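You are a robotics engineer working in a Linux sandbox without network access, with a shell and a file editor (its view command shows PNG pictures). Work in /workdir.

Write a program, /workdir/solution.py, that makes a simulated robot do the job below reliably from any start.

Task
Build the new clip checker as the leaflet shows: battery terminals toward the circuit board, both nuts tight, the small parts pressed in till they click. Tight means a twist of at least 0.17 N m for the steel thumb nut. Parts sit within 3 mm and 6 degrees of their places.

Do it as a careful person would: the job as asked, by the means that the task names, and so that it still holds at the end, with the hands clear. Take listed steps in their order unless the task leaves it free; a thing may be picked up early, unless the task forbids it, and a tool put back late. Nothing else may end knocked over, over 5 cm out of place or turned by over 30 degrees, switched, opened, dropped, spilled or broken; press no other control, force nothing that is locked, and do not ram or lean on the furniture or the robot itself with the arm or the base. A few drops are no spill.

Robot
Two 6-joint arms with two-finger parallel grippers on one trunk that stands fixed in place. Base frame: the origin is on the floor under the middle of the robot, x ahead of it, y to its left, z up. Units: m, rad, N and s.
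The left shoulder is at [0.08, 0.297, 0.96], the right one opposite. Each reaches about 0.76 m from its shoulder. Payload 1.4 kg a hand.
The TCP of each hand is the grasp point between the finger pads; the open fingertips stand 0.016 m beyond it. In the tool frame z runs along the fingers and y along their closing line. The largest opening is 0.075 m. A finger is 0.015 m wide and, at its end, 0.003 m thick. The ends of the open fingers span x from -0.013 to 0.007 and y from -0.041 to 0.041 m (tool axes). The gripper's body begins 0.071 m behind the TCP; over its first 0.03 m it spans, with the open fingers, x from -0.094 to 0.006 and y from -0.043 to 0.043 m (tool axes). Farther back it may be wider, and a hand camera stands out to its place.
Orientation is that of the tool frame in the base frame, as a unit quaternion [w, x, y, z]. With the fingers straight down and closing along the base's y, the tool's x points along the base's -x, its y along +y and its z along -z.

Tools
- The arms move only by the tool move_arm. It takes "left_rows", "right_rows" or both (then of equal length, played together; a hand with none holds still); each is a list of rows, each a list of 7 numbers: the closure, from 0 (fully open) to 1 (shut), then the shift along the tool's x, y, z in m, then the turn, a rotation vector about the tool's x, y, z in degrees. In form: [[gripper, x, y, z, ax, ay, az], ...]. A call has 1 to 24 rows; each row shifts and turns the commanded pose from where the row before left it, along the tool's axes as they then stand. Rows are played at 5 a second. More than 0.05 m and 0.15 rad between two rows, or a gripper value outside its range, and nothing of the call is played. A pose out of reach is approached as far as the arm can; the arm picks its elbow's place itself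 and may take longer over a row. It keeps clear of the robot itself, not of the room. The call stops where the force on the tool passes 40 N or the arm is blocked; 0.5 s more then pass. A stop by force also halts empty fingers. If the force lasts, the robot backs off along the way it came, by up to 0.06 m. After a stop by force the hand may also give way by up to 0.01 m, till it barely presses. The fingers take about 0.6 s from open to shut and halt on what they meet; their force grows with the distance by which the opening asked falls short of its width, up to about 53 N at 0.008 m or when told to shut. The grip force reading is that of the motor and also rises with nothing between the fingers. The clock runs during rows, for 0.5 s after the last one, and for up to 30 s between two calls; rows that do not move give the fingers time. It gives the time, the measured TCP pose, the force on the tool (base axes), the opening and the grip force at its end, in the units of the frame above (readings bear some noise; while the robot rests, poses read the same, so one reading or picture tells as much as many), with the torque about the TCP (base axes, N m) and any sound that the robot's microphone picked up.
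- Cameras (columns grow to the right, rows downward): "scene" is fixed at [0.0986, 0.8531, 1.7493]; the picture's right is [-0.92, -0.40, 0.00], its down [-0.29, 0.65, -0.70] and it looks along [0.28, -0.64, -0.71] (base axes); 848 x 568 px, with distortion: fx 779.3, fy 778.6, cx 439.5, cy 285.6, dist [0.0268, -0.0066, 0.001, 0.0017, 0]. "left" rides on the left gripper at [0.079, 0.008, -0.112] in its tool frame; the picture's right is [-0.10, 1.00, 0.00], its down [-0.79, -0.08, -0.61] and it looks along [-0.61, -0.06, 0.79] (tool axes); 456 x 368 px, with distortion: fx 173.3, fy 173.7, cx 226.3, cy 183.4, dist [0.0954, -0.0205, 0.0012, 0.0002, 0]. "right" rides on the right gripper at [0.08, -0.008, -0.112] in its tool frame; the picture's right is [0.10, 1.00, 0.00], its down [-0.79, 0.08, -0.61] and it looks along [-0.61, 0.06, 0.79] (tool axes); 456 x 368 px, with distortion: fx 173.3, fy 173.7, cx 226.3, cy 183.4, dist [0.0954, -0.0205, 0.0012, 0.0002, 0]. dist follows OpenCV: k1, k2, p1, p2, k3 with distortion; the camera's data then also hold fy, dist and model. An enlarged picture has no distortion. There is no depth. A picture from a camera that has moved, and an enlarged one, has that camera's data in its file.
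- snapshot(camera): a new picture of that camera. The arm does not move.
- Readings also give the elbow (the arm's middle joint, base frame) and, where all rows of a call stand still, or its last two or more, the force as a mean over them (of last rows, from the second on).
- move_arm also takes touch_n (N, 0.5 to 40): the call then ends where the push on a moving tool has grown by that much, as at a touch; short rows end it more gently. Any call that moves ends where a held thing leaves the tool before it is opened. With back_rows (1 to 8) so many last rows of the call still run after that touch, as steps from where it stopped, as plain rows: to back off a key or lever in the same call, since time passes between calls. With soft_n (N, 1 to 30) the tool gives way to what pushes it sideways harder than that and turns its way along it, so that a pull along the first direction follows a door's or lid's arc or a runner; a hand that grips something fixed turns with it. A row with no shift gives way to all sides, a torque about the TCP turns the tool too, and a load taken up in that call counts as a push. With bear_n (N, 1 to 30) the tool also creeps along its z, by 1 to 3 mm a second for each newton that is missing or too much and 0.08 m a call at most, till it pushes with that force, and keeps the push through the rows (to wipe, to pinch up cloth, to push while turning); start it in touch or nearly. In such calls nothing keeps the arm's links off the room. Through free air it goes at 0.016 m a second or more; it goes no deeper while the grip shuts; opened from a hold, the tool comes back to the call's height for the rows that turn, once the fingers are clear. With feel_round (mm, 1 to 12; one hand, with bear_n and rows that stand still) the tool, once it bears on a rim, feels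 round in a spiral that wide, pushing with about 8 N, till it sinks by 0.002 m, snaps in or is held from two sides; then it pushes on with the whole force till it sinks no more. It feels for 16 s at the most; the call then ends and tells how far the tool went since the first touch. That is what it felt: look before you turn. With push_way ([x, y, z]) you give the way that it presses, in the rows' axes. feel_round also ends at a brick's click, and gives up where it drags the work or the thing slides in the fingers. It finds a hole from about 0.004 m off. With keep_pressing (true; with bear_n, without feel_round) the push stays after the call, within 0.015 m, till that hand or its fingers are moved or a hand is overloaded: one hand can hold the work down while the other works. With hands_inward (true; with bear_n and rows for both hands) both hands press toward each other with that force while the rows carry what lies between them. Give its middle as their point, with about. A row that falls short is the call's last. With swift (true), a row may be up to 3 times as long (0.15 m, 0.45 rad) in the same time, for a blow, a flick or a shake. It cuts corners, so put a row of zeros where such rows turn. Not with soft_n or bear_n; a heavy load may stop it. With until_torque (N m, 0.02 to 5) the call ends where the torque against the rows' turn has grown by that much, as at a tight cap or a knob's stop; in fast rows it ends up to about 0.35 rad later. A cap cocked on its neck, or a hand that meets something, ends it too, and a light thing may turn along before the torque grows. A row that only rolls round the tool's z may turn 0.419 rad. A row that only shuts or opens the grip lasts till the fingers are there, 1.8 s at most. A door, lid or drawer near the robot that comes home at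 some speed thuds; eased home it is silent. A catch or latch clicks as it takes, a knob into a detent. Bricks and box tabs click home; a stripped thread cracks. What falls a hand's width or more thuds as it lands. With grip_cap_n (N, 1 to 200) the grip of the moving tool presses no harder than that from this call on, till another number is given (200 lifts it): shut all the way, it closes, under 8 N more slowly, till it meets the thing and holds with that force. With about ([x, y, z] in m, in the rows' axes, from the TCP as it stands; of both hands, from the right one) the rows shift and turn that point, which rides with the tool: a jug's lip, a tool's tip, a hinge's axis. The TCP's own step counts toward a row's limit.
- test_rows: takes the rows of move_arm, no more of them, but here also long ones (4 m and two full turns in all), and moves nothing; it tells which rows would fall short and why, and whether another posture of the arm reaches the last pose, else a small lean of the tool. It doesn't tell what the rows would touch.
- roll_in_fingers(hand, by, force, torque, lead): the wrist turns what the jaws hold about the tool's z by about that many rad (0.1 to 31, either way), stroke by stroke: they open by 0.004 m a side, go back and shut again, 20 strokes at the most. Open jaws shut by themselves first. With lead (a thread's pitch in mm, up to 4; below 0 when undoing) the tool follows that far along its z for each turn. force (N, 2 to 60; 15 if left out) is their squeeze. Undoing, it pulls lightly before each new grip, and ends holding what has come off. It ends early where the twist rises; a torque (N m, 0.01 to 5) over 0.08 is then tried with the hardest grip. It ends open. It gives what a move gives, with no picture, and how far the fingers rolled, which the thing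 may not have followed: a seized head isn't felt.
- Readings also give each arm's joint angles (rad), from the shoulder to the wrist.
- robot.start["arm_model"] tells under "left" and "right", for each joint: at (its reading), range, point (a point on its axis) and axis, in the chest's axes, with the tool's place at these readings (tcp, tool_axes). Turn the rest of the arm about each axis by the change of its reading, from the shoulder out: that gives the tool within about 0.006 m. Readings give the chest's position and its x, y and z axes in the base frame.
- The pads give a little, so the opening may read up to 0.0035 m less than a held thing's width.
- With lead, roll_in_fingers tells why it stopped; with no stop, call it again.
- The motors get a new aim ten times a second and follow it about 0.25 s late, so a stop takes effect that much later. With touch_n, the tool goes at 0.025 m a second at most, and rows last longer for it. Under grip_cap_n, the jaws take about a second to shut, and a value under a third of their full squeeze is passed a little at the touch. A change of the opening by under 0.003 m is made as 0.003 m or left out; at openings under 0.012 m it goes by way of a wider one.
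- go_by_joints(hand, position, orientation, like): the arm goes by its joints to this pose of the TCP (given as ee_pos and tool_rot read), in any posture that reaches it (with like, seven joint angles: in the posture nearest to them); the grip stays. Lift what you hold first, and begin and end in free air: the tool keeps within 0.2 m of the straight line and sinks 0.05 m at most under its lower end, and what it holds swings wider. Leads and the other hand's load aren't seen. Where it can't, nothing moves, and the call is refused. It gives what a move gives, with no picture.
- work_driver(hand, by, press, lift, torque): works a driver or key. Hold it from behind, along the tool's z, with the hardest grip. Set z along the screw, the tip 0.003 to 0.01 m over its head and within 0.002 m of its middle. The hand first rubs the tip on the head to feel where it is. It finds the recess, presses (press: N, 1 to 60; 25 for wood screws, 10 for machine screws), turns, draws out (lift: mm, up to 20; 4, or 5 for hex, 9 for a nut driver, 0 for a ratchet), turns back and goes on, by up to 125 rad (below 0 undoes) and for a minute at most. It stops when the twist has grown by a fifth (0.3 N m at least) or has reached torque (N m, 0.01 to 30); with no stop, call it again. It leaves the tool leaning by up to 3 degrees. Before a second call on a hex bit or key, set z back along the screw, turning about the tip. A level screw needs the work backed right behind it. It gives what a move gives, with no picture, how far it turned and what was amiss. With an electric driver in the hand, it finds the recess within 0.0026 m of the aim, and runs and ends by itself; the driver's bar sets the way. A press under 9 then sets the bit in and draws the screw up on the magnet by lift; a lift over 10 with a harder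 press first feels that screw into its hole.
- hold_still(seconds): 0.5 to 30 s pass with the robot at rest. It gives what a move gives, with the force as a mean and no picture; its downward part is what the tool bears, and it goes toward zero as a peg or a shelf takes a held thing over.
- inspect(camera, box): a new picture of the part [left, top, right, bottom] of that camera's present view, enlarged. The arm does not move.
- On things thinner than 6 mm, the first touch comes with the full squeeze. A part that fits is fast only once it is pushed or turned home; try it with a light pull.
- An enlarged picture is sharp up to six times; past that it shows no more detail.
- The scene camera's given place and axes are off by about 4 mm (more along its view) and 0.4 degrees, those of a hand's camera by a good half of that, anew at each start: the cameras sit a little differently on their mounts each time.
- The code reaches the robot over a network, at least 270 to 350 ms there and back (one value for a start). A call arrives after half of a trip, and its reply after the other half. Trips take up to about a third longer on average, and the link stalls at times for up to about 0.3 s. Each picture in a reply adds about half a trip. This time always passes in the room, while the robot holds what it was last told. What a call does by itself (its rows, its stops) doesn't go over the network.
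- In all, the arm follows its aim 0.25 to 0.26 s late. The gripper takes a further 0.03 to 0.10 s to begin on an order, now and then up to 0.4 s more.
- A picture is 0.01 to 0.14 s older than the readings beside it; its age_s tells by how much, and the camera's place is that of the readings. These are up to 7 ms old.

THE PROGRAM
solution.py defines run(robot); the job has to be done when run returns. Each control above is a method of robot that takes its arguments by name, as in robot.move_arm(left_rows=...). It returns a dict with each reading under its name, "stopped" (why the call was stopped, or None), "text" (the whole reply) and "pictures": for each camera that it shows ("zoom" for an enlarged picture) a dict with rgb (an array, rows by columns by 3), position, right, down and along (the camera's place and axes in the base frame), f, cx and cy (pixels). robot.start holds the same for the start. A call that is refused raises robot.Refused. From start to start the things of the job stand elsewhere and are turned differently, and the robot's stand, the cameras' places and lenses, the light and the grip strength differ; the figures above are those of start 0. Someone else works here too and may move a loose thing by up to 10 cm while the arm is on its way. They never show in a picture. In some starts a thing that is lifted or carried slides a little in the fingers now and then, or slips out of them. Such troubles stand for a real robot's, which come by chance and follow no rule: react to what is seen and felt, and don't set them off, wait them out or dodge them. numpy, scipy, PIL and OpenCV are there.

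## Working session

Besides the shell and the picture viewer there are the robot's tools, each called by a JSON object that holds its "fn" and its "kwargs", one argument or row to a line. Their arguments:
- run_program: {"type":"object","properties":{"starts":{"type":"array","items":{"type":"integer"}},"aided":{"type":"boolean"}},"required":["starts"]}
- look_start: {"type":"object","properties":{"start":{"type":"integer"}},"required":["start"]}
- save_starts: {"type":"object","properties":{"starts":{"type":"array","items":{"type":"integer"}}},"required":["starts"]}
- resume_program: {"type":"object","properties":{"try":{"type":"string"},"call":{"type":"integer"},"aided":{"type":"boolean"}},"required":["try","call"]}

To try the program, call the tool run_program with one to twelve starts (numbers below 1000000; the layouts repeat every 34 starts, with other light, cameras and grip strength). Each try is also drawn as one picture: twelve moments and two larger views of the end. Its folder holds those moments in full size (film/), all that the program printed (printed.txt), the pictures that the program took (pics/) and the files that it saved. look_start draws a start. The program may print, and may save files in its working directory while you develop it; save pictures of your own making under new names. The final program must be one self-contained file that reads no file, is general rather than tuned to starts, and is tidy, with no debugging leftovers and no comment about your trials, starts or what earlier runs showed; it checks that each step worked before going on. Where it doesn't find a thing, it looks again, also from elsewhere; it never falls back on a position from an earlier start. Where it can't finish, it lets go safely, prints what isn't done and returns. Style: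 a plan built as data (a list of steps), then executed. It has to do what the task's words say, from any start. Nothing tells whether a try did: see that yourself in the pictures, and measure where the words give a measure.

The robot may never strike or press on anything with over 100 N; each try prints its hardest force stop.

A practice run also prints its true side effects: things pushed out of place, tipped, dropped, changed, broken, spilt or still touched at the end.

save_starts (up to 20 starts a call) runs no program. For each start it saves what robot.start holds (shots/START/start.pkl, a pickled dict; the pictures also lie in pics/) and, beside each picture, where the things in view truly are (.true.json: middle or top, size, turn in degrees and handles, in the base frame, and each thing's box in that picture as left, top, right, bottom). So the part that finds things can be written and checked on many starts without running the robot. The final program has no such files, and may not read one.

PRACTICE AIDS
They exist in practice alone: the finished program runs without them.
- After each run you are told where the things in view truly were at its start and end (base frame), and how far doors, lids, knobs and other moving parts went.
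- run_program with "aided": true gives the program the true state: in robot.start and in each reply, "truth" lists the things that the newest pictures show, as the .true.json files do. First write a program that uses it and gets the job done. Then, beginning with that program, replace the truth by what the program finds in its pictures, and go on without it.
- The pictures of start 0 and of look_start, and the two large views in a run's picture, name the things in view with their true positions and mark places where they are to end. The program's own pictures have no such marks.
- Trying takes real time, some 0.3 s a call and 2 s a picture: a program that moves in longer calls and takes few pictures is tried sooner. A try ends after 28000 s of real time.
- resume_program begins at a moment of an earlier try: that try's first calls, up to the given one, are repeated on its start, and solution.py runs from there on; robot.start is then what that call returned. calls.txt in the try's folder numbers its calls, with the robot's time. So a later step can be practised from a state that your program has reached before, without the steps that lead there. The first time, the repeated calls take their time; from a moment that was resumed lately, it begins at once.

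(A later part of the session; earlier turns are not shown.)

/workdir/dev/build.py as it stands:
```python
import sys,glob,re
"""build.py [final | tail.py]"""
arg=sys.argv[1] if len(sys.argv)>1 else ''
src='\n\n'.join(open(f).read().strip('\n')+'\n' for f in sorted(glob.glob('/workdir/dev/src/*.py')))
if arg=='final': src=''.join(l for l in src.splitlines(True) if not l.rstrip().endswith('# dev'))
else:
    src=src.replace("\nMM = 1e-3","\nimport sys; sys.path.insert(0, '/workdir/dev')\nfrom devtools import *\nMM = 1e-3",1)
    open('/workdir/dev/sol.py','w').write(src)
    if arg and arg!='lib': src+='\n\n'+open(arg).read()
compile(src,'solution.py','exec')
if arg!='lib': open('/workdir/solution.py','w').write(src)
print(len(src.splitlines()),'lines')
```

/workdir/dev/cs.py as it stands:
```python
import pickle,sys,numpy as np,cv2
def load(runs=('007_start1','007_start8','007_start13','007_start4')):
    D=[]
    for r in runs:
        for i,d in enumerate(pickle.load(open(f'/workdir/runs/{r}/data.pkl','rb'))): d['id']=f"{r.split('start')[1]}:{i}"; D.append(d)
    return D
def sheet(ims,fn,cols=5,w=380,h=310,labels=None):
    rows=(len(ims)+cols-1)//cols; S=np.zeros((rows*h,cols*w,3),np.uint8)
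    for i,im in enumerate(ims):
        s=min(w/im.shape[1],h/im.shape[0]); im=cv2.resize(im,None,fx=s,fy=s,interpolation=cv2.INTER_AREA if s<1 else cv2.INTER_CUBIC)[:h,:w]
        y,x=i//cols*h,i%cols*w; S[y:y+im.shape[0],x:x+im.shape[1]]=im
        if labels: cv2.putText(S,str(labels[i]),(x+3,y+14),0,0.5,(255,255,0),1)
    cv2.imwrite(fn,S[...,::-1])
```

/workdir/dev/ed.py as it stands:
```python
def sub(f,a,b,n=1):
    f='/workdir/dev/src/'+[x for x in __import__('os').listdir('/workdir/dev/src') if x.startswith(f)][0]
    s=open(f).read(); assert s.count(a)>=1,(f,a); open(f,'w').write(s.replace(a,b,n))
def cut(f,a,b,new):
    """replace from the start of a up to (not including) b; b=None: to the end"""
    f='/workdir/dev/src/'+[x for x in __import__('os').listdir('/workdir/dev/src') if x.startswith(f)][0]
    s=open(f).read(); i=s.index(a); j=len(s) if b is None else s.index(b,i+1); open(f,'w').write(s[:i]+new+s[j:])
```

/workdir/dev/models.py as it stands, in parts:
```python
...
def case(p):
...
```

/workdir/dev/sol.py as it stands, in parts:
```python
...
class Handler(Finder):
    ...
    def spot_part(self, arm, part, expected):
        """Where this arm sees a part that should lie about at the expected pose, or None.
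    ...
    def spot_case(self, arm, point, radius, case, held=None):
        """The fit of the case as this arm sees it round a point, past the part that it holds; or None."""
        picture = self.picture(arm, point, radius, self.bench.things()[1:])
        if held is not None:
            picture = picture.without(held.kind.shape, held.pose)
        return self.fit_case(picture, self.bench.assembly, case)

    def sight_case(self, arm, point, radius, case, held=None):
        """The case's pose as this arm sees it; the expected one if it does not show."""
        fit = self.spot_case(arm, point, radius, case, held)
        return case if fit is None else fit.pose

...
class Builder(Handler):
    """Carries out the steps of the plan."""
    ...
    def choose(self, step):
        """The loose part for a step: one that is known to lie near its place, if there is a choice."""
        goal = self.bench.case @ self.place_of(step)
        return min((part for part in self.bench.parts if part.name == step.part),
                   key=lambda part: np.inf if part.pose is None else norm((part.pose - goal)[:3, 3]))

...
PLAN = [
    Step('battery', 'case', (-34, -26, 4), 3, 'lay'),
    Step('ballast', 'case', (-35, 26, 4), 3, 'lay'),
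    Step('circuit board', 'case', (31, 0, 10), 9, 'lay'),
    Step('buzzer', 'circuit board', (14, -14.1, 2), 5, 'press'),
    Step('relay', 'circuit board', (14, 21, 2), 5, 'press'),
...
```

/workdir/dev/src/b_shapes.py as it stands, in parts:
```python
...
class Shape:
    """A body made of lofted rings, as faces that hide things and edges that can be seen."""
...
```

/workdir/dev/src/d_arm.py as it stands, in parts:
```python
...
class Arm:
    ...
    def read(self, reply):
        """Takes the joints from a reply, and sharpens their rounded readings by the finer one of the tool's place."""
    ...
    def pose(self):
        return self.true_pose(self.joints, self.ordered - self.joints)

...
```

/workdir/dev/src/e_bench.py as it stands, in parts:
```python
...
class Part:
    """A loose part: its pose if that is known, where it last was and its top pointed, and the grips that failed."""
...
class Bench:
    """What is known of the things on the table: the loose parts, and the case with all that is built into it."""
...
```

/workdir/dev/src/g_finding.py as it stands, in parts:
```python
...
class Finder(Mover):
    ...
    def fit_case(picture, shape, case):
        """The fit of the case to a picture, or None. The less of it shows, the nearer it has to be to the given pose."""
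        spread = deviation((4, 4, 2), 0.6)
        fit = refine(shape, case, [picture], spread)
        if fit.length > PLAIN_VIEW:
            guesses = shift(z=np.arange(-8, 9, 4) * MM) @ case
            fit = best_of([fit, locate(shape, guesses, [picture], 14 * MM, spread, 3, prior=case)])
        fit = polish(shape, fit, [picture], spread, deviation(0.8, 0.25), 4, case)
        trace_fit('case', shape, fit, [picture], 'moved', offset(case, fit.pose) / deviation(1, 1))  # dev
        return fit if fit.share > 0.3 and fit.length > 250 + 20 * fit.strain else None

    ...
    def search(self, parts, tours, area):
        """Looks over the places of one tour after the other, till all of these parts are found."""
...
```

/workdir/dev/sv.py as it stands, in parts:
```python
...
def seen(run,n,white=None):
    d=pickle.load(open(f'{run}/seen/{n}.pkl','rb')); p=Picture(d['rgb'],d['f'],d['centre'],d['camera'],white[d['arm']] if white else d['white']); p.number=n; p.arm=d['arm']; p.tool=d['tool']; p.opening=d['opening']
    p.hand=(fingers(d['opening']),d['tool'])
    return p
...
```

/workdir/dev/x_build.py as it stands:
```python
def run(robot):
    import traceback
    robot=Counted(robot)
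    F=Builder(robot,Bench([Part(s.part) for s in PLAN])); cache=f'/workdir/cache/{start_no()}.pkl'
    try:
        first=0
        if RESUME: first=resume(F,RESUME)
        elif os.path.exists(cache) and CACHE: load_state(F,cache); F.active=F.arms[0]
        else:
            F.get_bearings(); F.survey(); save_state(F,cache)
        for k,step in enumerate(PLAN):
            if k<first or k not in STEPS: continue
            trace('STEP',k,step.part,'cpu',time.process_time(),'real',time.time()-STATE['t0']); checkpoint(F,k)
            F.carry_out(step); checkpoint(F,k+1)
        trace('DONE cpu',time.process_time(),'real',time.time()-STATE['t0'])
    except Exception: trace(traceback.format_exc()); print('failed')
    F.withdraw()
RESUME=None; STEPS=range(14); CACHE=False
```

```bash
cd /workdir/dev; python3 - <<'E'
from ed import *
sub('g_',"fit.share > 0.3 and fit.length > 250 + 20 * fit.strain else None","fit.share > 0.3 and fit.strain < min((fit.length - 250) / 20, 25) else None")
E
python3 build.py x_build.py; cat > t61.py <<'E'
from sv import *
run='/workdir/runs/032_start12'; S=pickle.load(open(run+'/state/5.pkl','rb'))
F=Builder.__new__(Builder); b=F.bench=Bench([Part(n,T) for n,T in S['parts']]); b.case=S['case']; b.assembly=Shape(*S['lofts']); b.seats=S['seats']
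part=F.choose(PLAN[5]); part.pose=pose(b.case[:3,:3],(0.5128,-0.068,0.8224))
class A:
    def __init__(s,p): s.p=p; s.opening=p.opening; s.pose=p.tool
    def picture(s,*a): return s.p
open('log.txt','w'); print(F.spot_case(A(seen(run,132)),b.case[:3,3],0.1,b.case,part)); print(F.sight_case(A(seen(run,139)),b.case[:3,3],0.1,b.case,part)[:3,3]); print(open('log.txt').read())
S=pickle.load(open(run+'/state/0.pkl','rb')); b=F.bench=Bench([Part(n,T) for n,T in S['parts']]); b.case=S['case']
import re
for l in open(run+'/log.txt'):
    m=re.search(r'sight (\w+) pics \[(\d+)\]',l)
    if m and m.group(1) in('buzzer','relay'):
        p=[p for p in b.parts if p.name==m.group(1)][0]; T=F.spot_part(A(seen(run,int(m.group(2)))),p,p.pose); print(p.name,(T-p.pose)[:3,3]*1e3,l[:150])
E
python3 t61.py
```

```text
2129 lines
None
[ 0.51 -0.07  0.75]
[0s c0] fit1 case pics [132] share 0.00 len 0 at [511.7 -68.5 749.7] tilt 0.0 moved [0. 0. 0. 0. 0. 0.]
[0s c0] fit2 case pics [139] share 0.00 len 0 at [511.7 -68.5 749.7] tilt 0.0 moved [0. 0. 0. 0. 0. 0.]

buzzer [ 1.66 -0.89 -0.24] [950s c407] fit58 sight buzzer pics [110] share 0.62 len 101 at [ 324.2 -207.8  757.2] tilt 0.5 moved [ 1.6  -0.79 -0.48  0.49 -0.07  4.11]

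relay [2.78 3.92 0.91] [1076s c483] fit68 sight relay pics [119] share 0.79 len 125 at [374.7  13.3 761. ] tilt 0.6 moved [2.12 3.7  2.28 0.53 0.19 0.39]
```

{"fn": "run_program", "kwargs": {
  "starts": [13,17,12,4,16,10]
}}

```text
start 13: the program ran to its end; ended at 3530 s after 1715 calls; force stops 0; side effects: none; picture: runs/033_start13/film.png
truly, at the start (base frame, m): ballast block middle [0.256, 0.064, 0.758], turned 23.0 degrees; block battery middle [0.227, -0.079, 0.758], turned -18.0 degrees; circuit board middle [0.447, -0.058, 0.759], turned -90.0 degrees; checker panel middle [0.506, 0.269, 0.757], turned -26.0 degrees; plug-in relay middle [0.534, -0.013, 0.747], turned -6.0 degrees; buzzer middle [0.191, -0.031, 0.748], turned -124.0 degrees; test nest middle [0.301, 0.008, 0.761], turned -45.0 degrees; rocker unit middle [0.285, 0.247, 0.759], turned -144.0 degrees; test key top middle [0.549, 0.148, 0.748], turned -169.0 degrees; orange lamp lens middle [0.308, 0.072, 0.757], turned -160.0 degrees; green lamp lens middle [0.222, 0.162, 0.757], turned 151.0 degrees; red lamp lens middle [0.306, 0.141, 0.757], turned -98.0 degrees; steel thumb nut middle [0.244, 0.222, 0.757], turned 176.0 degrees; steel thumb nut middle [0.313, 0.188, 0.757], turned -116.0 degrees; assembly board middle [0.362, 0.08, 0.751], turned -90.0 degrees; orange t-shirt middle [0.361, 0.451, 0.77], its own corners (two of the hem, then the upper outer ends) [[0.307, 0.433, 0.741], [0.319, 0.496, 0.741], [0.348, 0.547, 0.741], [0.407, 0.429, 0.745]], the middle of its top edge [0.35, 0.504, 0.771], 21% lying open
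truly, at the end (base frame, m): ballast block middle [0.432, 0.115, 0.762], turned -91.0 degrees; circuit board middle [0.407, 0.05, 0.769], turned -90.0 degrees; checker panel middle [0.408, 0.08, 0.795], turned -90.0 degrees; plug-in relay middle [0.428, 0.036, 0.771], turned 90.0 degrees; test nest middle [0.426, 0.105, 0.804], turned -90.0 degrees; rocker unit middle [0.371, 0.115, 0.801], turned 90.0 degrees; orange lamp lens middle [0.448, 0.058, 0.801], turned -107.0 degrees; green lamp lens middle [0.42, 0.058, 0.801], turned -162.0 degrees; red lamp lens middle [0.392, 0.058, 0.801], turned 100.0 degrees; steel thumb nut middle [0.419, 0.01, 0.799], turned -96.0 degrees; steel thumb nut middle [0.419, 0.15, 0.799], turned 56.0 degrees; orange t-shirt middle [0.361, 0.451, 0.77], its own corners (two of the hem, then the upper outer ends) [[0.307, 0.433, 0.741], [0.319, 0.496, 0.741], [0.348, 0.547, 0.741], [0.407, 0.429, 0.745]], the middle of its top edge [0.35, 0.504, 0.771], 21% lying open; sample box lid flap middle [0.352, 0.641, 0.741], turned to 0.0 degrees (shut 90.0, open 0.0); sample box lid middle [0.352, 0.736, 0.741], turned to 0.0 degrees (shut 90.0, open 0.0); folded blue t-shirt middle [0.347, -0.299, 0.77], turned -89.0 degrees; folded green t-shirt middle [0.353, -0.294, 0.75], turned -91.0 degrees
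truly, parts that move: sample box lid flap turns from 90 (shut) to 0 (open) degrees: 0 at the start, 0 to 0 on the way, 0 at the end; sample box lid turns from 90 (shut) to 0 (open) degrees: 0 at the start, 0 to 0 on the way, 0 at the end
red lens: there is no room to put the red lens down

start 17: the program ran to its end; ended at 4405 s after 2196 calls; force stops 0; side effects: none; picture: runs/033_start17/film.png
truly, at the start (base frame, m): ballast block middle [0.306, -0.05, 0.757], turned 71.0 degrees; block battery middle [0.484, -0.163, 0.758], turned 179.0 degrees; circuit board middle [0.547, -0.108, 0.759], turned -90.0 degrees; checker panel middle [0.519, 0.228, 0.757], turned 174.0 degrees; plug-in relay middle [0.286, 0.003, 0.747], turned -168.0 degrees; buzzer middle [0.365, -0.083, 0.758], turned 63.0 degrees; test nest middle [0.318, 0.291, 0.758], turned -66.0 degrees; rocker unit middle [0.456, -0.097, 0.759], turned 163.0 degrees; test key top middle [0.364, 0.309, 0.749], turned -170.0 degrees; orange lamp lens middle [0.53, -0.182, 0.757], turned 32.0 degrees; green lamp lens middle [0.414, 0.22, 0.757], turned -80.0 degrees; red lamp lens middle [0.344, -0.161, 0.757], turned 45.0 degrees; steel thumb nut middle [0.417, 0.023, 0.757], turned 150.0 degrees; steel thumb nut middle [0.421, -0.03, 0.757], turned 171.0 degrees; folded blue t-shirt middle [0.447, -0.349, 0.77], turned -89.0 degrees; orange t-shirt middle [0.461, 0.401, 0.77], its own corners (two of the hem, then the upper outer ends) [[0.407, 0.383, 0.741], [0.419, 0.446, 0.741], [0.448, 0.497, 0.741], [0.507, 0.379, 0.745]], the middle of its top edge [0.45, 0.454, 0.771], 21% lying open
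truly, at the end (base frame, m): ballast block middle [0.533, 0.064, 0.762], turned 90.0 degrees; block battery middle [0.481, 0.064, 0.762], turned -90.0 degrees; circuit board middle [0.508, -0.001, 0.769], turned -90.0 degrees; checker panel middle [0.509, 0.029, 0.795], turned -90.0 degrees; plug-in relay middle [0.529, -0.015, 0.771], turned -89.0 degrees; buzzer middle [0.494, -0.015, 0.77], turned 92.0 degrees; test nest middle [0.527, 0.054, 0.804], turned 90.0 degrees; rocker unit middle [0.472, 0.064, 0.801], turned 90.0 degrees; test key top middle [0.466, 0.01, 0.801], turned 40.0 degrees; orange lamp lens middle [0.549, 0.007, 0.801], turned -133.0 degrees; green lamp lens middle [0.521, 0.007, 0.801], turned -150.0 degrees; red lamp lens middle [0.493, 0.007, 0.801], turned -165.0 degrees; steel thumb nut middle [0.52, 0.1, 0.799], turned 3.0 degrees; steel thumb nut middle [0.52, -0.04, 0.799], turned -79.0 degrees; sample box right lid wing middle [0.352, 0.683, 0.741], turned to 0.0 degrees (shut 90.0, open 0.0); sample box lid flap middle [0.452, 0.591, 0.741], turned to 0.0 degrees (shut 90.0, open 0.0)
truly, parts that move: sample box right lid wing turns from 90 (shut) to 0 (open) degrees: 0 at the start, 0 to 0 on the way, 0 at the end; sample box lid flap turns from 90 (shut) to 0 (open) degrees: 0 at the start, 0 to 0 on the way, 0 at the end
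ballast: go_by_joints was refused: it found no way there; nothing moved
relay: the relay does not go into its place
red lens: the red lens does not go into its place
green lens: there is no room to put the green lens down

start 12: the program ran to its end; ended at 2591 s after 1202 calls; force stops 0; side effects: none; picture: runs/033_start12/film.png
truly, at the start (base frame, m): ballast block middle [0.627, -0.033, 0.755], turned -151.0 degrees; block battery middle [0.6, -0.278, 0.758], turned -120.0 degrees; circuit board middle [0.307, -0.28, 0.759], turned -93.0 degrees; checker panel middle [0.576, 0.136, 0.757], turned -163.0 degrees; plug-in relay middle [0.371, 0.008, 0.759], turned -169.0 degrees; buzzer middle [0.322, -0.21, 0.758], turned -155.0 degrees; test nest middle [0.367, 0.052, 0.761], turned -111.0 degrees; rocker unit middle [0.483, -0.218, 0.759], turned -34.0 degrees; test key top middle [0.366, -0.152, 0.758], turned -139.0 degrees; orange lamp lens middle [0.466, -0.298, 0.757], turned 127.0 degrees; green lamp lens middle [0.523, -0.302, 0.757], turned 130.0 degrees; red lamp lens middle [0.593, -0.143, 0.757], turned 161.0 degrees; steel thumb nut middle [0.323, -0.1, 0.757], turned -12.0 degrees; steel thumb nut middle [0.399, 0.197, 0.747], turned 26.0 degrees; assembly board middle [0.462, -0.07, 0.751], turned -90.0 degrees; orange t-shirt middle [0.46, 0.301, 0.77], its own corners (two of the hem, then the upper outer ends) [[0.407, 0.283, 0.741], [0.419, 0.346, 0.741], [0.448, 0.398, 0.741], [0.506, 0.28, 0.745]], the middle of its top edge [0.45, 0.354, 0.771], 21% lying open
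truly, at the end (base frame, m): ballast block middle [0.532, -0.036, 0.762], turned -90.0 degrees; block battery middle [0.48, -0.037, 0.762], turned -90.0 degrees; circuit board middle [0.507, -0.101, 0.769], turned -90.0 degrees; checker panel middle [0.508, -0.07, 0.795], turned -90.0 degrees; plug-in relay middle [0.528, -0.115, 0.771], turned -90.0 degrees; buzzer middle [0.493, -0.115, 0.77], turned 179.0 degrees; test nest middle [0.526, -0.045, 0.804], turned 90.0 degrees; rocker unit middle [0.471, -0.035, 0.801], turned -89.0 degrees; test key top middle [0.465, -0.089, 0.801], turned 158.0 degrees; orange lamp lens middle [0.466, -0.298, 0.757], turned 127.0 degrees; green lamp lens middle [0.523, -0.302, 0.757], turned 130.0 degrees; red lamp lens middle [0.586, -0.113, 0.757], turned 167.0 degrees; steel thumb nut middle [0.519, 0.0, 0.799], turned -117.0 degrees; steel thumb nut middle [0.519, -0.14, 0.799], turned -141.0 degrees; sample box right lid wing middle [0.352, 0.583, 0.741], turned to 0.0 degrees (shut 90.0, open 0.0); sample box right back ear middle [0.342, 0.687, 0.741], turned to 0.0 degrees (shut 90.0, open 0.0)
truly, parts that move: sample box right lid wing turns from 90 (shut) to 0 (open) degrees: 0 at the start, 0 to 0 on the way, 0 at the end; sample box right back ear turns from 90 (shut) to 0 (open) degrees: 0 at the start, 0 to 0 on the way, 0 at the end; sample box lid flap turns from 90 (shut) to 0 (open) degrees: 0 at the start, 0 to 0 on the way, 0 at the end
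red lens: there is no way to bring the red lens to its place
red lens: there is no way to bring the red lens to its place
red lens: there is no way to bring the red lens to its place
red lens: there is no way to bring the red lens to its place
red lens: there is no way to bring the red lens to its place
red lens: there is no way to bring the red lens to its place
red lens: there is no way to bring the red lens to its place
red lens: there is no way to bring the red lens to its place
red lens: there is no way to bring the red lens to its place
red lens: there is no way to bring the red lens to its place
red lens: there is no way to bring the red lens to its place
red lens: there is no way to bring the red lens to its place
red lens: there is no way to bring the red lens to its place
red lens: there is no way to bring the red lens to its place
red lens: there is no way to bring the red lens to its place
red lens: there is no way to bring the red lens to its place
red lens: there is no way to bring the red lens to its place
red lens: there is no way to bring the red lens to its place
red lens: there is no way to bring the red lens to its place
red lens: there is no way to bring the red lens to its place
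red lens: there is no way to bring the red lens to its place
red lens: there is no way to bring the red lens to its place
failed

start 4: the program ran to its end; ended at 3797 s after 1852 calls; force stops 0; side effects: none; picture: runs/033_start4/film.png
truly, at the start (base frame, m): ballast block middle [0.536, -0.11, 0.748], turned 94.0 degrees; block battery middle [0.363, -0.13, 0.758], turned -98.0 degrees; circuit board middle [0.447, -0.058, 0.759], turned -90.0 degrees; checker panel middle [0.442, 0.24, 0.757], turned -174.0 degrees; plug-in relay middle [0.193, 0.181, 0.749], turned 176.0 degrees; buzzer middle [0.221, -0.142, 0.758], turned -76.0 degrees; test nest middle [0.237, 0.344, 0.757], turned 105.0 degrees; rocker unit middle [0.54, 0.082, 0.751], turned 16.0 degrees; test key top middle [0.301, -0.136, 0.758], turned -93.0 degrees; orange lamp lens middle [0.225, 0.115, 0.757], turned 144.0 degrees; green lamp lens middle [0.197, 0.24, 0.749], turned 19.0 degrees; red lamp lens middle [0.577, 0.058, 0.747], turned -140.0 degrees; steel thumb nut middle [0.285, 0.15, 0.757], turned 65.0 degrees; steel thumb nut middle [0.265, -0.042, 0.757], turned -42.0 degrees; assembly board middle [0.362, 0.08, 0.751], turned -90.0 degrees; checker case middle [0.407, 0.08, 0.777], turned -90.0 degrees
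truly, at the end (base frame, m): ballast block middle [0.432, 0.114, 0.762], turned 89.0 degrees; block battery middle [0.38, 0.114, 0.762], turned -90.0 degrees; circuit board middle [0.407, 0.049, 0.769], turned -90.0 degrees; checker panel middle [0.408, 0.079, 0.795], turned -90.0 degrees; plug-in relay middle [0.428, 0.034, 0.771], turned -92.0 degrees; test nest middle [0.426, 0.104, 0.804], turned -90.0 degrees; rocker unit middle [0.371, 0.114, 0.801], turned 90.0 degrees; test key top middle [0.365, 0.06, 0.801], turned -116.0 degrees; orange lamp lens middle [0.448, 0.057, 0.801], turned 41.0 degrees; green lamp lens middle [0.42, 0.057, 0.801], turned 145.0 degrees; red lamp lens middle [0.392, 0.057, 0.801], turned 178.0 degrees; steel thumb nut middle [0.419, 0.15, 0.799], turned -71.0 degrees; steel thumb nut middle [0.419, 0.01, 0.799], turned 17.0 degrees; orange t-shirt middle [0.361, 0.451, 0.77], its own corners (two of the hem, then the upper outer ends) [[0.307, 0.433, 0.741], [0.319, 0.496, 0.741], [0.348, 0.547, 0.741], [0.407, 0.429, 0.745]], the middle of its top edge [0.35, 0.504, 0.771], 21% lying open; sample box lid flap middle [0.352, 0.641, 0.741], turned to 0.0 degrees (shut 90.0, open 0.0); sample box right lid wing middle [0.252, 0.733, 0.741], turned to 0.0 degrees (shut 90.0, open 0.0)
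truly, parts that move: sample box lid flap turns from 90 (shut) to 0 (open) degrees: 0 at the start, 0 to 0 on the way, 0 at the end; sample box right lid wing turns from 90 (shut) to 0 (open) degrees: 0 at the start, 0 to 0 on the way, 0 at the end
battery: the left arm was stopped: stopped in row 5 (left hand): the held thing left the tool; the commanded pose is now the measured one
battery: the battery is not held as planned
rocker: the rocker is not held as planned
red lens: the red lens does not go into its place
red lens: the red lens is not where it was

start 16: the program ran to its end; ended at 3712 s after 1848 calls; force stops 0; side effects: none; picture: runs/033_start16/film.png
truly, at the start (base frame, m): ballast block middle [0.506, -0.053, 0.758], turned -91.0 degrees; block battery middle [0.363, -0.173, 0.758], turned 164.0 degrees; circuit board middle [0.506, -0.188, 0.759], turned -138.0 degrees; checker panel middle [0.422, 0.163, 0.757], turned 0.0 degrees; plug-in relay middle [0.517, -0.294, 0.749], turned -3.0 degrees; buzzer middle [0.223, -0.139, 0.758], turned 11.0 degrees; test nest middle [0.275, -0.098, 0.761], turned -179.0 degrees; rocker unit middle [0.2, -0.236, 0.754], turned -38.0 degrees; test key top middle [0.373, 0.251, 0.748], turned 14.0 degrees; orange lamp lens middle [0.214, 0.008, 0.757], turned 169.0 degrees; green lamp lens middle [0.219, -0.065, 0.757], turned -123.0 degrees; red lamp lens middle [0.32, -0.052, 0.757], turned -168.0 degrees; steel thumb nut middle [0.291, 0.224, 0.757], turned 41.0 degrees; steel thumb nut middle [0.524, 0.056, 0.75], turned -105.0 degrees; folded blue t-shirt middle [0.347, -0.399, 0.77], turned -89.0 degrees; folded green t-shirt middle [0.353, -0.393, 0.75], turned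 -91.0 degrees
truly, at the end (base frame, m): ballast block middle [0.432, 0.014, 0.762], turned -90.0 degrees; block battery middle [0.38, 0.014, 0.762], turned -90.0 degrees; circuit board middle [0.407, -0.051, 0.769], turned -90.0 degrees; checker panel middle [0.408, -0.02, 0.795], turned -91.0 degrees; plug-in relay middle [0.428, -0.065, 0.771], turned -90.0 degrees; buzzer middle [0.393, -0.065, 0.77], turned 97.0 degrees; test nest middle [0.426, 0.004, 0.804], turned -90.0 degrees; rocker unit middle [0.371, 0.015, 0.801], turned 88.0 degrees; test key top middle [0.364, -0.039, 0.801], turned 165.0 degrees; orange lamp lens middle [0.447, -0.043, 0.801], turned 159.0 degrees; green lamp lens middle [0.419, -0.043, 0.801], turned 163.0 degrees; red lamp lens middle [0.391, -0.042, 0.801], turned 118.0 degrees; steel thumb nut middle [0.42, -0.09, 0.799], turned -139.0 degrees; steel thumb nut middle [0.42, 0.05, 0.799], turned 96.0 degrees; sample box right lid wing middle [0.252, 0.633, 0.741], turned to 0.0 degrees (shut 90.0, open 0.0); sample box lid flap middle [0.352, 0.541, 0.741], turned to 0.0 degrees (shut 90.0, open 0.0)
truly, parts that move: sample box right lid wing turns from 90 (shut) to 0 (open) degrees: 0 at the start, 0 to 0 on the way, 0 at the end; sample box lid flap turns from 90 (shut) to 0 (open) degrees: 0 at the start, 0 to 0 on the way, 0 at the end; sample box lid turns from 90 (shut) to 0 (open) degrees: 0 at the start, 0 to 0 on the way, 0 at the end
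rocker: go_by_joints was refused: it found no way there; nothing moved
rocker: the rocker is not where it was
rocker: the rocker is not where it was
green lens: the green lens is not where it was
orange lens: there is no room to put the orange lens down

start 10: the program ran to its end; ended at 3122 s after 1572 calls; force stops 0; side effects: none; picture: runs/033_start10/film.png
truly, at the start (base frame, m): ballast block middle [0.526, -0.239, 0.754], turned 123.0 degrees; block battery middle [0.415, -0.171, 0.758], turned 113.0 degrees; circuit board middle [0.538, -0.134, 0.756], turned 23.0 degrees; checker panel middle [0.422, 0.163, 0.757], turned 0.0 degrees; plug-in relay middle [0.298, -0.217, 0.759], turned -25.0 degrees; buzzer middle [0.273, -0.107, 0.758], turned -149.0 degrees; test nest middle [0.287, -0.025, 0.761], turned -104.0 degrees; rocker unit middle [0.535, 0.088, 0.747], turned 96.0 degrees; test key top middle [0.251, -0.187, 0.758], turned 138.0 degrees; orange lamp lens middle [0.196, -0.098, 0.747], turned 155.0 degrees; green lamp lens middle [0.229, 0.002, 0.757], turned -160.0 degrees; red lamp lens middle [0.295, -0.168, 0.757], turned -4.0 degrees; steel thumb nut middle [0.313, 0.13, 0.757], turned -11.0 degrees; steel thumb nut middle [0.248, 0.269, 0.747], turned 124.0 degrees; checker case middle [0.407, -0.02, 0.777], turned -90.0 degrees; assembly board middle [0.362, -0.02, 0.751], turned -90.0 degrees
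truly, at the end (base frame, m): ballast block middle [0.433, 0.013, 0.762], turned -90.0 degrees; block battery middle [0.381, 0.013, 0.762], turned -90.0 degrees; circuit board middle [0.408, -0.052, 0.769], turned -90.0 degrees; checker panel middle [0.409, -0.022, 0.795], turned -90.0 degrees; plug-in relay middle [0.429, -0.066, 0.771], turned 90.0 degrees; buzzer middle [0.394, -0.066, 0.77], turned -46.0 degrees; test nest middle [0.427, 0.003, 0.804], turned -90.0 degrees; rocker unit middle [0.372, 0.013, 0.801], turned 91.0 degrees; test key top middle [0.366, -0.041, 0.801], turned 2.0 degrees; orange lamp lens middle [0.449, -0.044, 0.801], turned 99.0 degrees; green lamp lens middle [0.421, -0.044, 0.801], turned 179.0 degrees; red lamp lens middle [0.393, -0.044, 0.801], turned -153.0 degrees; steel thumb nut middle [0.42, 0.049, 0.799], turned 27.0 degrees; steel thumb nut middle [0.42, -0.091, 0.799], turned 59.0 degrees; folded blue t-shirt middle [0.347, -0.399, 0.77], turned -89.0 degrees; folded green t-shirt middle [0.353, -0.394, 0.75], turned -91.0 degrees
panel: the panel does not go into its place
```

```bash
cd /workdir/runs; for s in 13 17 12 4 16 10; do echo == $s; grep -h "TROUBLE\|STEP\|DONE" 033_start$s/log.txt | cut -c1-110 | awk '/TROUBLE/{print} /STEP/{printf "%s %s|", $1, $4} /DONE/{print}' | uniq | head -14; echo; done
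```

```text
== 13
[503s 0|[587s 1|[672s 2|[762s 3|[871s 4|[1156s 5|[1242s 6|[1684s 7|[2117s 8|[2569s 9|[2646s 10|[2719s 11|[2797s c1342] TROUBLE there is no room to put the red lens down
[3094s 12|[3313s 13|[3525s c1714] DONE cpu 324.6874 real 5716.9162

== 17
[499s 0|[676s 1|[690s c288] TROUBLE go_by_joints was refused: it found no way there; nothing moved
[800s 2|[898s 3|[1044s 4|[1360s c686] TROUBLE the relay does not go into its place
[1735s 5|[1840s 6|[2286s 7|[2794s 8|[2994s 9|[3071s 10|[3215s 11|[3448s c1710] TROUBLE the red lens does not go into its place
[3611s 12|[3682s c1831] TROUBLE there is no room to put the green lens down
[4122s 13|[4399s c2195] DONE cpu 321.2147 real 7113.2138

== 12
[524s 0|[638s 1|[795s 2|[888s 3|[1018s 4|[1079s 5|[1248s 6|[1796s 7|[2305s 8|[2372s 9|[2442s 10|[2556s 11|[2556s c1201] TROUBLE there is no way to bring the red lens to its place
[2556s c1201] TROUBLE there is no way to bring the red lens to its place

== 4
[505s 0|[703s c300] TROUBLE the left arm was stopped: stopped in row 5 (left hand): the held thing left the tool; the 
[782s c327] TROUBLE the battery is not held as planned
[935s 1|[1033s 2|[1120s 3|[1191s 4|[1292s 5|[1388s 6|[1794s 7|[2256s 8|[2322s 9|[2410s c1115] TROUBLE the rocker is not held as planned
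[2638s 10|[2825s 11|[3008s c1461] TROUBLE the red lens does not go into its place
[3116s c1503] TROUBLE the red lens is not where it was
[3277s 12|[3559s 13|[3792s c1851] DONE cpu 358.9276 real 6203.0795

== 16
[484s 0|[638s 1|[728s 2|[800s 3|[879s 4|[1070s 5|[1160s 6|[1707s 7|[2160s 8|[2286s 9|[2306s c1127] TROUBLE go_by_joints was refused: it found no way there; nothing moved
[2358s c1146] TROUBLE the rocker is not where it was
[2406s c1163] TROUBLE the rocker is not where it was
[2562s 10|[2681s 11|[2971s 12|[3140s c1552] TROUBLE the green lens is not where it was
[3324s 13|[3530s c1753] TROUBLE there is no room to put the orange lens down
[3706s c1847] DONE cpu 328.209 real 5926.2292

== 10
[489s 0|[606s 1|[737s 2|[827s 3|[905s 4|[969s 5|[1056s c532] TROUBLE the panel does not go into its place
[1162s 6|[1586s 7|[2211s 8|[2269s 9|[2470s 10|[2621s 11|[2762s 12|[2911s 13|[3117s c1571] DONE cpu 255.6047 real 5208.8755
```

View /workdir/runs/033_start13/film.png

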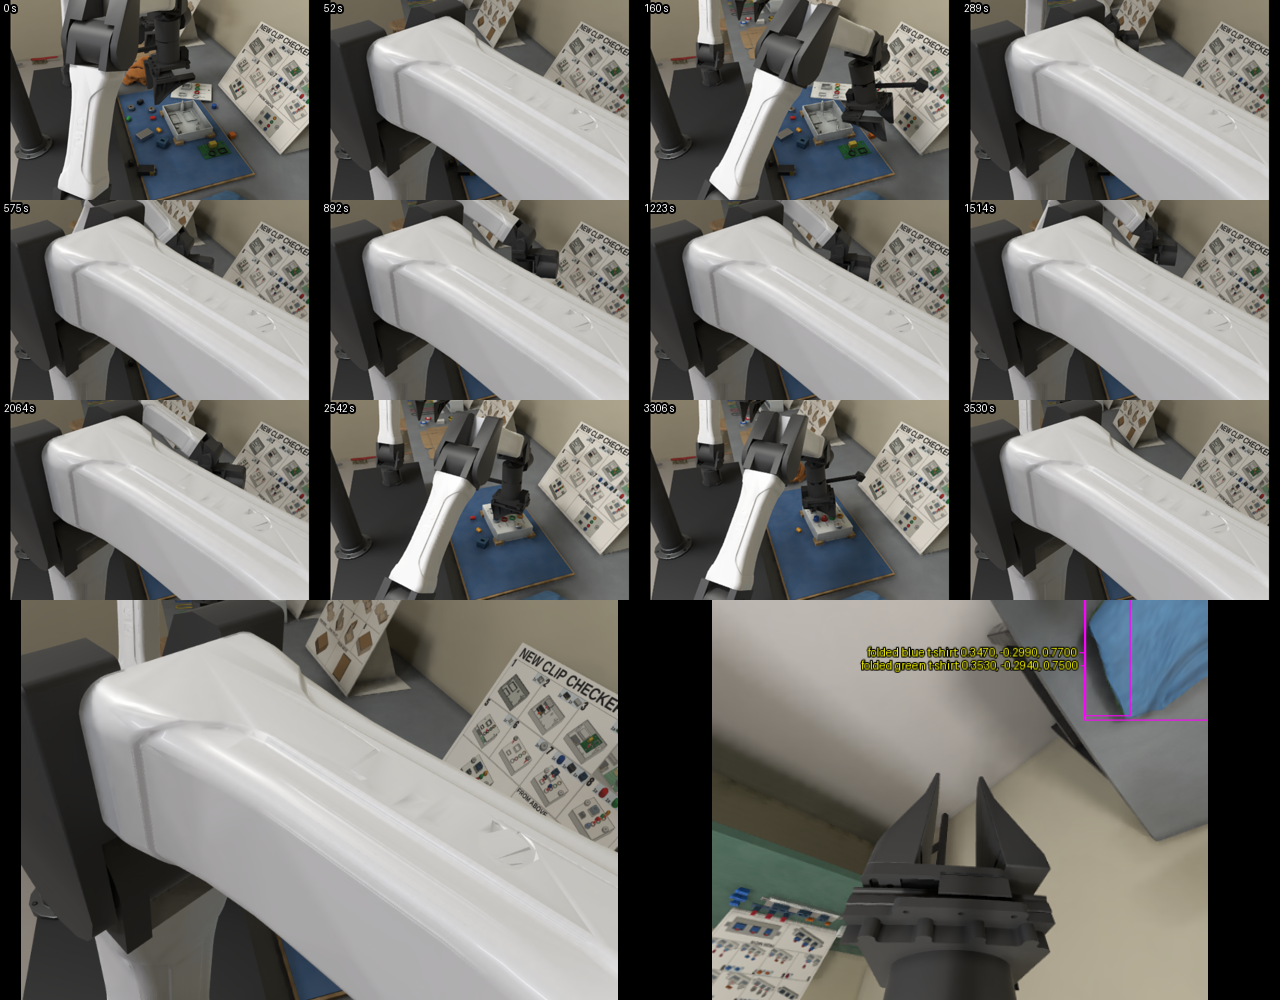

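```bash
cd /workdir; cat dev/lg.sh; W=210 dev/lg.sh 033_start13 2719 2800; echo; W=210 dev/lg.sh 033_start17 3611 3690; echo;  W=210 dev/lg.sh 033_start16 3440 3535
```

```text
#!/bin/bash
# lg.sh RUN t0 t1 : compact log between two sim times
awk -v a=$2 -v b=$3 '{t=substr($1,2)+0} t>=a && t<=b' /workdir/runs/$1/log.txt | grep -v "TEXT \['stops so far: [0-9]*\(, the hardest at [0-9]* N\)\?'\] None" | { if [ -z "$4" ]; then grep -v '    lower '; else cat; fi; } | sed -e 's/ c[0-9]*\]/]/' -e 's/ pics//' -e 's/ opening 0\.0/ o/' -e "s/'\] stopped.*//" | tr -s ' ' | cut -c1-${W:-175}
[2719s] STEP 11 red lens cpu 241.9164 real 4491.7488
[2719s] ROUTE red lens right cost 20.7041 [0.08 0.77 inf 0. ] direct False lean 0.0 o3 tip [-5. 0. -1.1]
[2748s] fit186 sight red lens [236] share 0.65 len 86 at [308.4 151.8 761.4] tilt 88.3 moved [ 3.25 1.36 4.7 -0.02 -1.69 0.9 ]
[2761s] at grip: miss [-0.3 -0.55 -1.25 -0.07 0.26 0.17] F [-5.3 -9.9 0.1]
[2764s] shut: opening 12.9 of 14.0 moved [ 0.33 -0.26 -0.38 0.03 0.21 -0.04] grip force 40.6
[2767s] fit187 held red lens [237] share 0.62 len 74 at [309.3 149.5 794.2] tilt 86.1 moved [ 2.05 -0.24 -1.63 -1.21 2.49 0.33] o129
[2797s] TROUBLE there is no room to put the red lens down

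[3611s] STEP 12 green lens cpu 259.824 real 5924.6836
[3611s] ROUTE green lens left cost 21.4265 [0. 0.77 inf 0. ] direct False lean 0.0008 o3 tip [ 5. 0. -2.1]
[3629s] fit245 sight green lens [297] share 0.68 len 96 at [409.1 220.3 755. ] tilt 90.3 moved [ 3.92 -1.11 -1.65 0.8 0.44 0.36]
[3643s] at grip: miss [-0.35 -0.61 -0.83 0. 0.12 -0.09] F [-1.3 0. 0.1]
[3645s] shut: opening 12.6 of 14.0 moved [ 0.17 0.01 -0.89 -0.03 0.02 -0.22] grip force 49.8
[3648s] fit246 held green lens [298] share 0.67 len 74 at [406.8 219.2 790. ] tilt 90.1 moved [ 1.43 0.19 -1.85 0.38 -0.43 0.04] o126
[3682s] TROUBLE there is no room to put the green lens down
[3690s] lead green lens 0.63 [407.11 222.46 756.53]

[3461s] fit233 sight orange lens [292] share 0.56 len 89 at [327. 145.8 755.3] tilt 0.8 moved [ 5.66 -3.47 -3.38 -0.74 0.33 2.15]
[3461s] ROUTE orange lens right cost 1.7656 [0.19 1.55 0.02 0. ] direct True lean 0.0 o3 tip [ 2.5 0. -2.6]
[3483s] fit234 sight orange lens [293] share 0.65 len 82 at [328.1 150.5 762.1] tilt 2.6 moved [ 5.4 -0.08 3.43 1.91 1.75 0.54]
[3494s] at grip: miss [ 0.28 0.32 0.65 -0.05 -0.01 -0.17] F [0.7 1.2 1.7]
[3496s] shut: opening 12.5 of 14.0 moved [-0.31 -1.15 -2.54 -0.22 0.09 -0.37] grip force 43.4
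[3499s] fit235 held orange lens [294] share 0.46 len 76 at [327.2 150.6 798.3] tilt 6.9 moved [ 2.44 -0.01 -7.35 1.13 -9.1 0.41] o125
[3530s] TROUBLE there is no room to put the orange lens down
```

```bash
cd /workdir; W=190 dev/lg.sh 033_start17 1190 1365 | grep -v "case \[" ; echo; W=190 dev/lg.sh 033_start17 3330 3450; echo;  W=190 dev/lg.sh 033_start4 2930 3120 | grep -v "case \["; echo; W=190 dev/lg.sh 033_start10 969 1162
```

```text
[1201s] lowered 3.714 miss [ 1.37 -0.23 3.71]
[1203s] fit76 held relay [130] share 0.68 len 99 at [521.5 -19.7 777.8] tilt 3.3 moved [-0.05 -0.18 0.07 0.7 -0.02 0.45] o181
[1224s] lowered 5.1087 miss [ 3.32 -1.46 5.11]
[1226s] fit78 held relay [132] share 0.75 len 93 at [521.3 -20.5 775. ] tilt 3.0 moved [ 0.05 0.2 -0.07 -0.29 -0.01 -0.07] o181
[1248s] lowered 3.5061 miss [-0.98 0.45 3.51]
[1250s] fit80 held relay [134] share 0.69 len 102 at [521.7 -21. 778.2] tilt 3.3 moved [-0.04 -0.26 0.06 0.87 0.02 0.51] o181
[1271s] lowered 4.7862 miss [ 1.16 -1.32 4.79]
[1274s] fit82 held relay [136] share 0.67 len 107 at [521.9 -22.4 780. ] tilt 2.9 moved [-0.25 -0.01 0.33 -0.07 -0.13 -0.14] o181
[1296s] lowered 4.12 miss [ 0.53 -2.38 4.12]
[1298s] fit84 held relay [138] share 0.72 len 92 at [521.6 -18.5 775.1] tilt 3.7 moved [ 0.16 0.17 -0.22 -0.33 0.11 -0.09] o181
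[1317s] lowered 5.1783 miss [ 1.27 -1.08 5.18]
[1360s] TROUBLE the relay does not go into its place

[3338s] lowered 4.0203 miss [-0.22 0.96 4.02]
[3341s] fit224 held red lens [274] share 0.42 len 74 at [488.9 4.1 810.1] tilt 1.8 moved [-0.14 0.1 0.23 -0.15 0.42 -0.01] o124
[3341s] fit225 case [275] share 0.51 len 1658 at [505.5 25.5 749.4] tilt 0.3 moved [ 0.54 -0.77 0.3 -0.2 -0.17 -0.04]
[3355s] lowered 7.4813 miss [2.14 0.06 7.48]
[3357s] fit226 held red lens [276] share 0.38 len 75 at [489.9 2.2 813. ] tilt 3.1 moved [ 0.19 0. -0.37 -0.52 -0.24 -0.2 ] o124
[3357s] fit227 case [277] share 0.52 len 1713 at [504.9 26.6 749.7] tilt 0.3 moved [-0.63 1.1 0.25 0.1 0.02 0.17]
[3369s] lowered 8.0137 miss [-0.05 0.94 8.01]
[3372s] fit228 held red lens [278] share 0.42 len 74 at [488.5 4.6 813.2] tilt 4.3 moved [ 0.5 -0.03 -0.75 0.36 -1.41 0.35] o124
[3372s] fit229 case [279] share 0.52 len 1684 at [504.2 26.9 749. ] tilt 0.4 moved [-0.62 0.29 -0.67 -0.02 0.11 0.03]
[3384s] lowered 9.3208 miss [ 0.04 -1.3 9.32]
[3386s] fit230 held red lens [280] share 0.41 len 73 at [489.5 4.1 812.9] tilt 2.4 moved [-0.33 0.02 0.48 -0.28 0.23 0.22] o124
[3386s] fit231 case [281] share 0.52 len 1711 at [504.8 26.7 748.8] tilt 0.4 moved [ 0.58 -0.14 -0.16 0.05 -0.08 -0.01]
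[3394s] lowered 8.8028 miss [ 0.3 -0.23 8.8 ]
[3396s] fit232 held red lens [282] share 0.42 len 74 at [489.9 3.9 812.5] tilt 2.8 moved [ 0.04 0.01 0. -0.46 -0.21 0.29] o124
[3396s] fit233 case [283] share 0.51 len 1719 at [504.8 26.9 749.6] tilt 0.4 moved [-0.01 0.22 0.82 0.09 0.01 -0.04]
[3410s] lowered 7.9999 miss [ 0.21 -0.64 8. ]
[3448s] TROUBLE the red lens does not go into its place

[2932s] fit208 held red lens [254] share 0.56 len 91 at [381. 62.4 818.7] tilt 7.9 moved [ 4.64 0.16 -7.28 0.52 -7.61 0.71] o124
[2942s] lowered 13.2018 miss [ 0.97 -0.95 13.2 ]
[2944s] fit210 held red lens [256] share 0.54 len 89 at [384.9 60. 817.2] tilt 1.2 moved [ 0.38 0.11 -0.67 -0.32 -0.95 -0.33] o124
[2955s] lowered 13.8916 miss [ 1.95 -1.11 13.89]
[2957s] fit212 held red lens [258] share 0.54 len 88 at [385. 60. 817.1] tilt 0.5 moved [-0.01 0. 0.01 -0.03 -0.09 -0.2 ] o124
[3008s] TROUBLE the red lens does not go into its place
[3016s] lead red lens 0.62 [291.46 246.86 760.29]
[3030s] fit214 red lens [261, 262] share 0.50 len 111 at [291.7 246.8 755.6] tilt 175.1 lead red lens ways [33.18 20.66] rivals {}
[3030s] missing []
[3030s] ROUTE red lens right cost 28.2751 [3.02 1.33 inf 0. ] direct False lean 49.9998 o3 tip [-1.01 0. 1.86]
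[3059s] fit215 sight red lens [263] share 0.42 len 97 at [289.5 253.2 758.4] tilt 179.5 moved [-1.88 7.52 -0.25 0.43 -0.28 -3.77]
[3069s] at grip: miss [-0.09 0.5 0.74 0.18 -0.17 -0.03] F [-0.3 -1.5 0.9]
[3071s] shut: opening 12.8 of 14.0 moved [-0.66 2.12 1.31 0.29 -0.08 0.2 ] grip force 38.4
[3074s] fit216 held red lens [264] share 0.39 len 84 at [285.6 250.4 789.5] tilt 178.4 moved [ 2.71 0.65 -3.1 -0.02 2.02 0.4 ] o128
[3074s] give False [288. 248.94 758.65] tilt 6.0 lean 46.0216 o3 q [ 1.1 1. 1.37 0.01 1.24 -0.39]
[3080s] fit217 held red lens [265] share 0.41 len 81 at [286.9 249. 795.2] tilt 174.2 moved [ 0.27 -0.02 -0.41 0.1 0.43 -0.11] o128
[3097s] fit218 sight red lens [266] share 0.41 len 97 at [287.3 255. 757.6] tilt 179.4 moved [ 1.22 2.75 -1.11 -0.6 -0.18 0.89]
[3097s] ROUTE red lens right cost 28.2752 [3.02 1.33 inf 0. ] direct False lean 50.0 o3 tip [-1.01 0. 1.86]
[3110s] fit219 sight red lens [267] share 0.39 len 96 at [290.2 254.9 758.6] tilt 177.5 moved [ 2.78 1.55 -0.12 2.46 -0.03 0.42]
[3116s] TROUBLE the red lens is not where it was

[969s] STEP 5 panel cpu 102.9103 real 1443.5429
[969s] ROUTE panel left cost 0.9246 [0. 0.42 0.5 0. ] direct True lean 0.0019 o517 tip [-28. 18. 6.]
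[987s] fit66 sight panel [120] share 0.66 len 2215 at [421.6 154.7 747.7] tilt 0.1 moved [-0.2 -0.71 -2.02 0.1 -0.01 -0.04]
[994s] at grip: miss [ 0.29 0.39 -0.14 0.03 0.35 -0.08] F [-0.7 0.2 -0.2]
[996s] shut: opening 35.2 of 35.7 moved [ 0.97 1. -0.39 0.09 0.12 -0.02] grip force 45.0
[999s] fit67 held panel [121] share 0.59 len 1954 at [420.1 154.9 779.3] tilt 0.6 moved [ 1. 0.01 -0.8 0.25 -0.03 -0.05] o352
[999s] give True [405.64 -28.7 787.7 ] tilt 0.0 lean 0.2471 o517 q [ 0.75 1.05 0.91 1.18 1.59 -0.82]
[1007s] fit68 held panel [122] share 0.60 len 1932 at [406.1 -27. 822. ] tilt 0.5 moved [-0.22 -0.03 0.16 -0.26 0.19 -0.14] o352
[1007s] fit69 case [123] share 0.69 len 609 at [404.5 -27.8 750.5] tilt 0.5 moved [-1.1 0.94 0.84 -0.44 0.16 -0.15]
[1011s] fit70 held panel [124] share 0.60 len 1937 at [405.6 -29.3 810.4] tilt 0.4 moved [ 0.04 -0.08 -0.06 -0.07 0.01 0. ] o352
[1011s] fit71 case [125] share 0.64 len 615 at [405. -28.8 749.6] tilt 0.8 moved [ 0.44 -1.07 -0.99 -0.37 0.06 0.02]
[1056s] TROUBLE the panel does not go into its place
[1064s] lead panel 0.68 [421.89 156.32 747.34]
[1078s] fit72 panel [127, 128] share 0.65 len 2463 at [423. 155.8 748.1] tilt 0.1 lead panel ways [1109.26] rivals {}
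[1078s] missing []
[1078s] ROUTE panel left cost 0.972 [0.08 0.6 0.3 0. ] direct True lean 10.0004 o538 tip [-25. 18.17 8.02]
[1087s] fit73 sight panel [129] share 0.67 len 2754 at [422.1 154.6 747.7] tilt 0.3 moved [-0.99 -1.17 -2.01 0.14 0.3 -0.31]
[1095s] at grip: miss [-0.05 0.29 1.39 -0.06 -0.04 -0.1 ] F [ 0.1 -0.5 0.5]
[1097s] shut: opening 37.1 of 37.8 moved [-0.08 0.02 -0.15 0.06 0.01 -0.14] grip force 41.2
[1100s] fit74 held panel [130] share 0.64 len 2732 at [421.5 154.5 780.6] tilt 0.9 moved [-0.61 -0.03 -0.75 -0.11 0.01 -0.18] o371
[1100s] give True [405.64 -28.7 787.7 ] tilt 0.0 lean 10.0111 o538 q [0.68 0.9 1.18 0.92 1.69 0.66]
[1108s] fit75 held panel [131] share 0.63 len 2666 at [406.4 -25.6 819.8] tilt 0.5 moved [ 0.11 0.03 0.02 0.01 0.07 -0.06] o371
[1108s] fit76 case [132] share 0.75 len 793 at [405. -28.4 749.4] tilt 0.1 moved [-0.63 0.3 -0.28 0.01 -0.06 -0.2 ]
[1112s] fit77 held panel [133] share 0.63 len 2666 at [404. -28.6 808.3] tilt 0.4 moved [-0.07 -0.01 0.09 0. -0.03 -0.01] o371
[1112s] fit78 case [134] share 0.74 len 529 at [404.8 -29. 750.8] tilt 0.5 moved [-0.26 -0.63 1.4 -0.05 0.56 0.04]
[1145s] lowered -0.2349 miss [-0.26 -0.92 -0.23]
[1151s] fit79 case [135] share 0.63 len 3804 at [404. -30. 749.] tilt 0.8 moved [-1.63 -1.29 -0.67 -0.23 0.74 -0.35]
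[1162s] fit80 case [136] share 0.64 len 3651 at [404.6 -30.1 749.1] tilt 0.5 moved [-1.03 -1.36 -0.56 -0.35 0.36 -0.3 ]
[1162s] fit81 measure panel [135, 136] share 0.64 len 2678 at [405.6 -28.6 788. ] tilt 0.3 off [-0.06 -0.01 0.28 0.33 0.02 0.01]
[1162s] STEP 6 nut cpu 119.1761 real 1674.3693
[1162s] ROUTE nut left cost 1.1111 [0. 1.11 0. 0. ] direct True lean 0.0003 o404 tip [ 2.5 0. -5. ]
```

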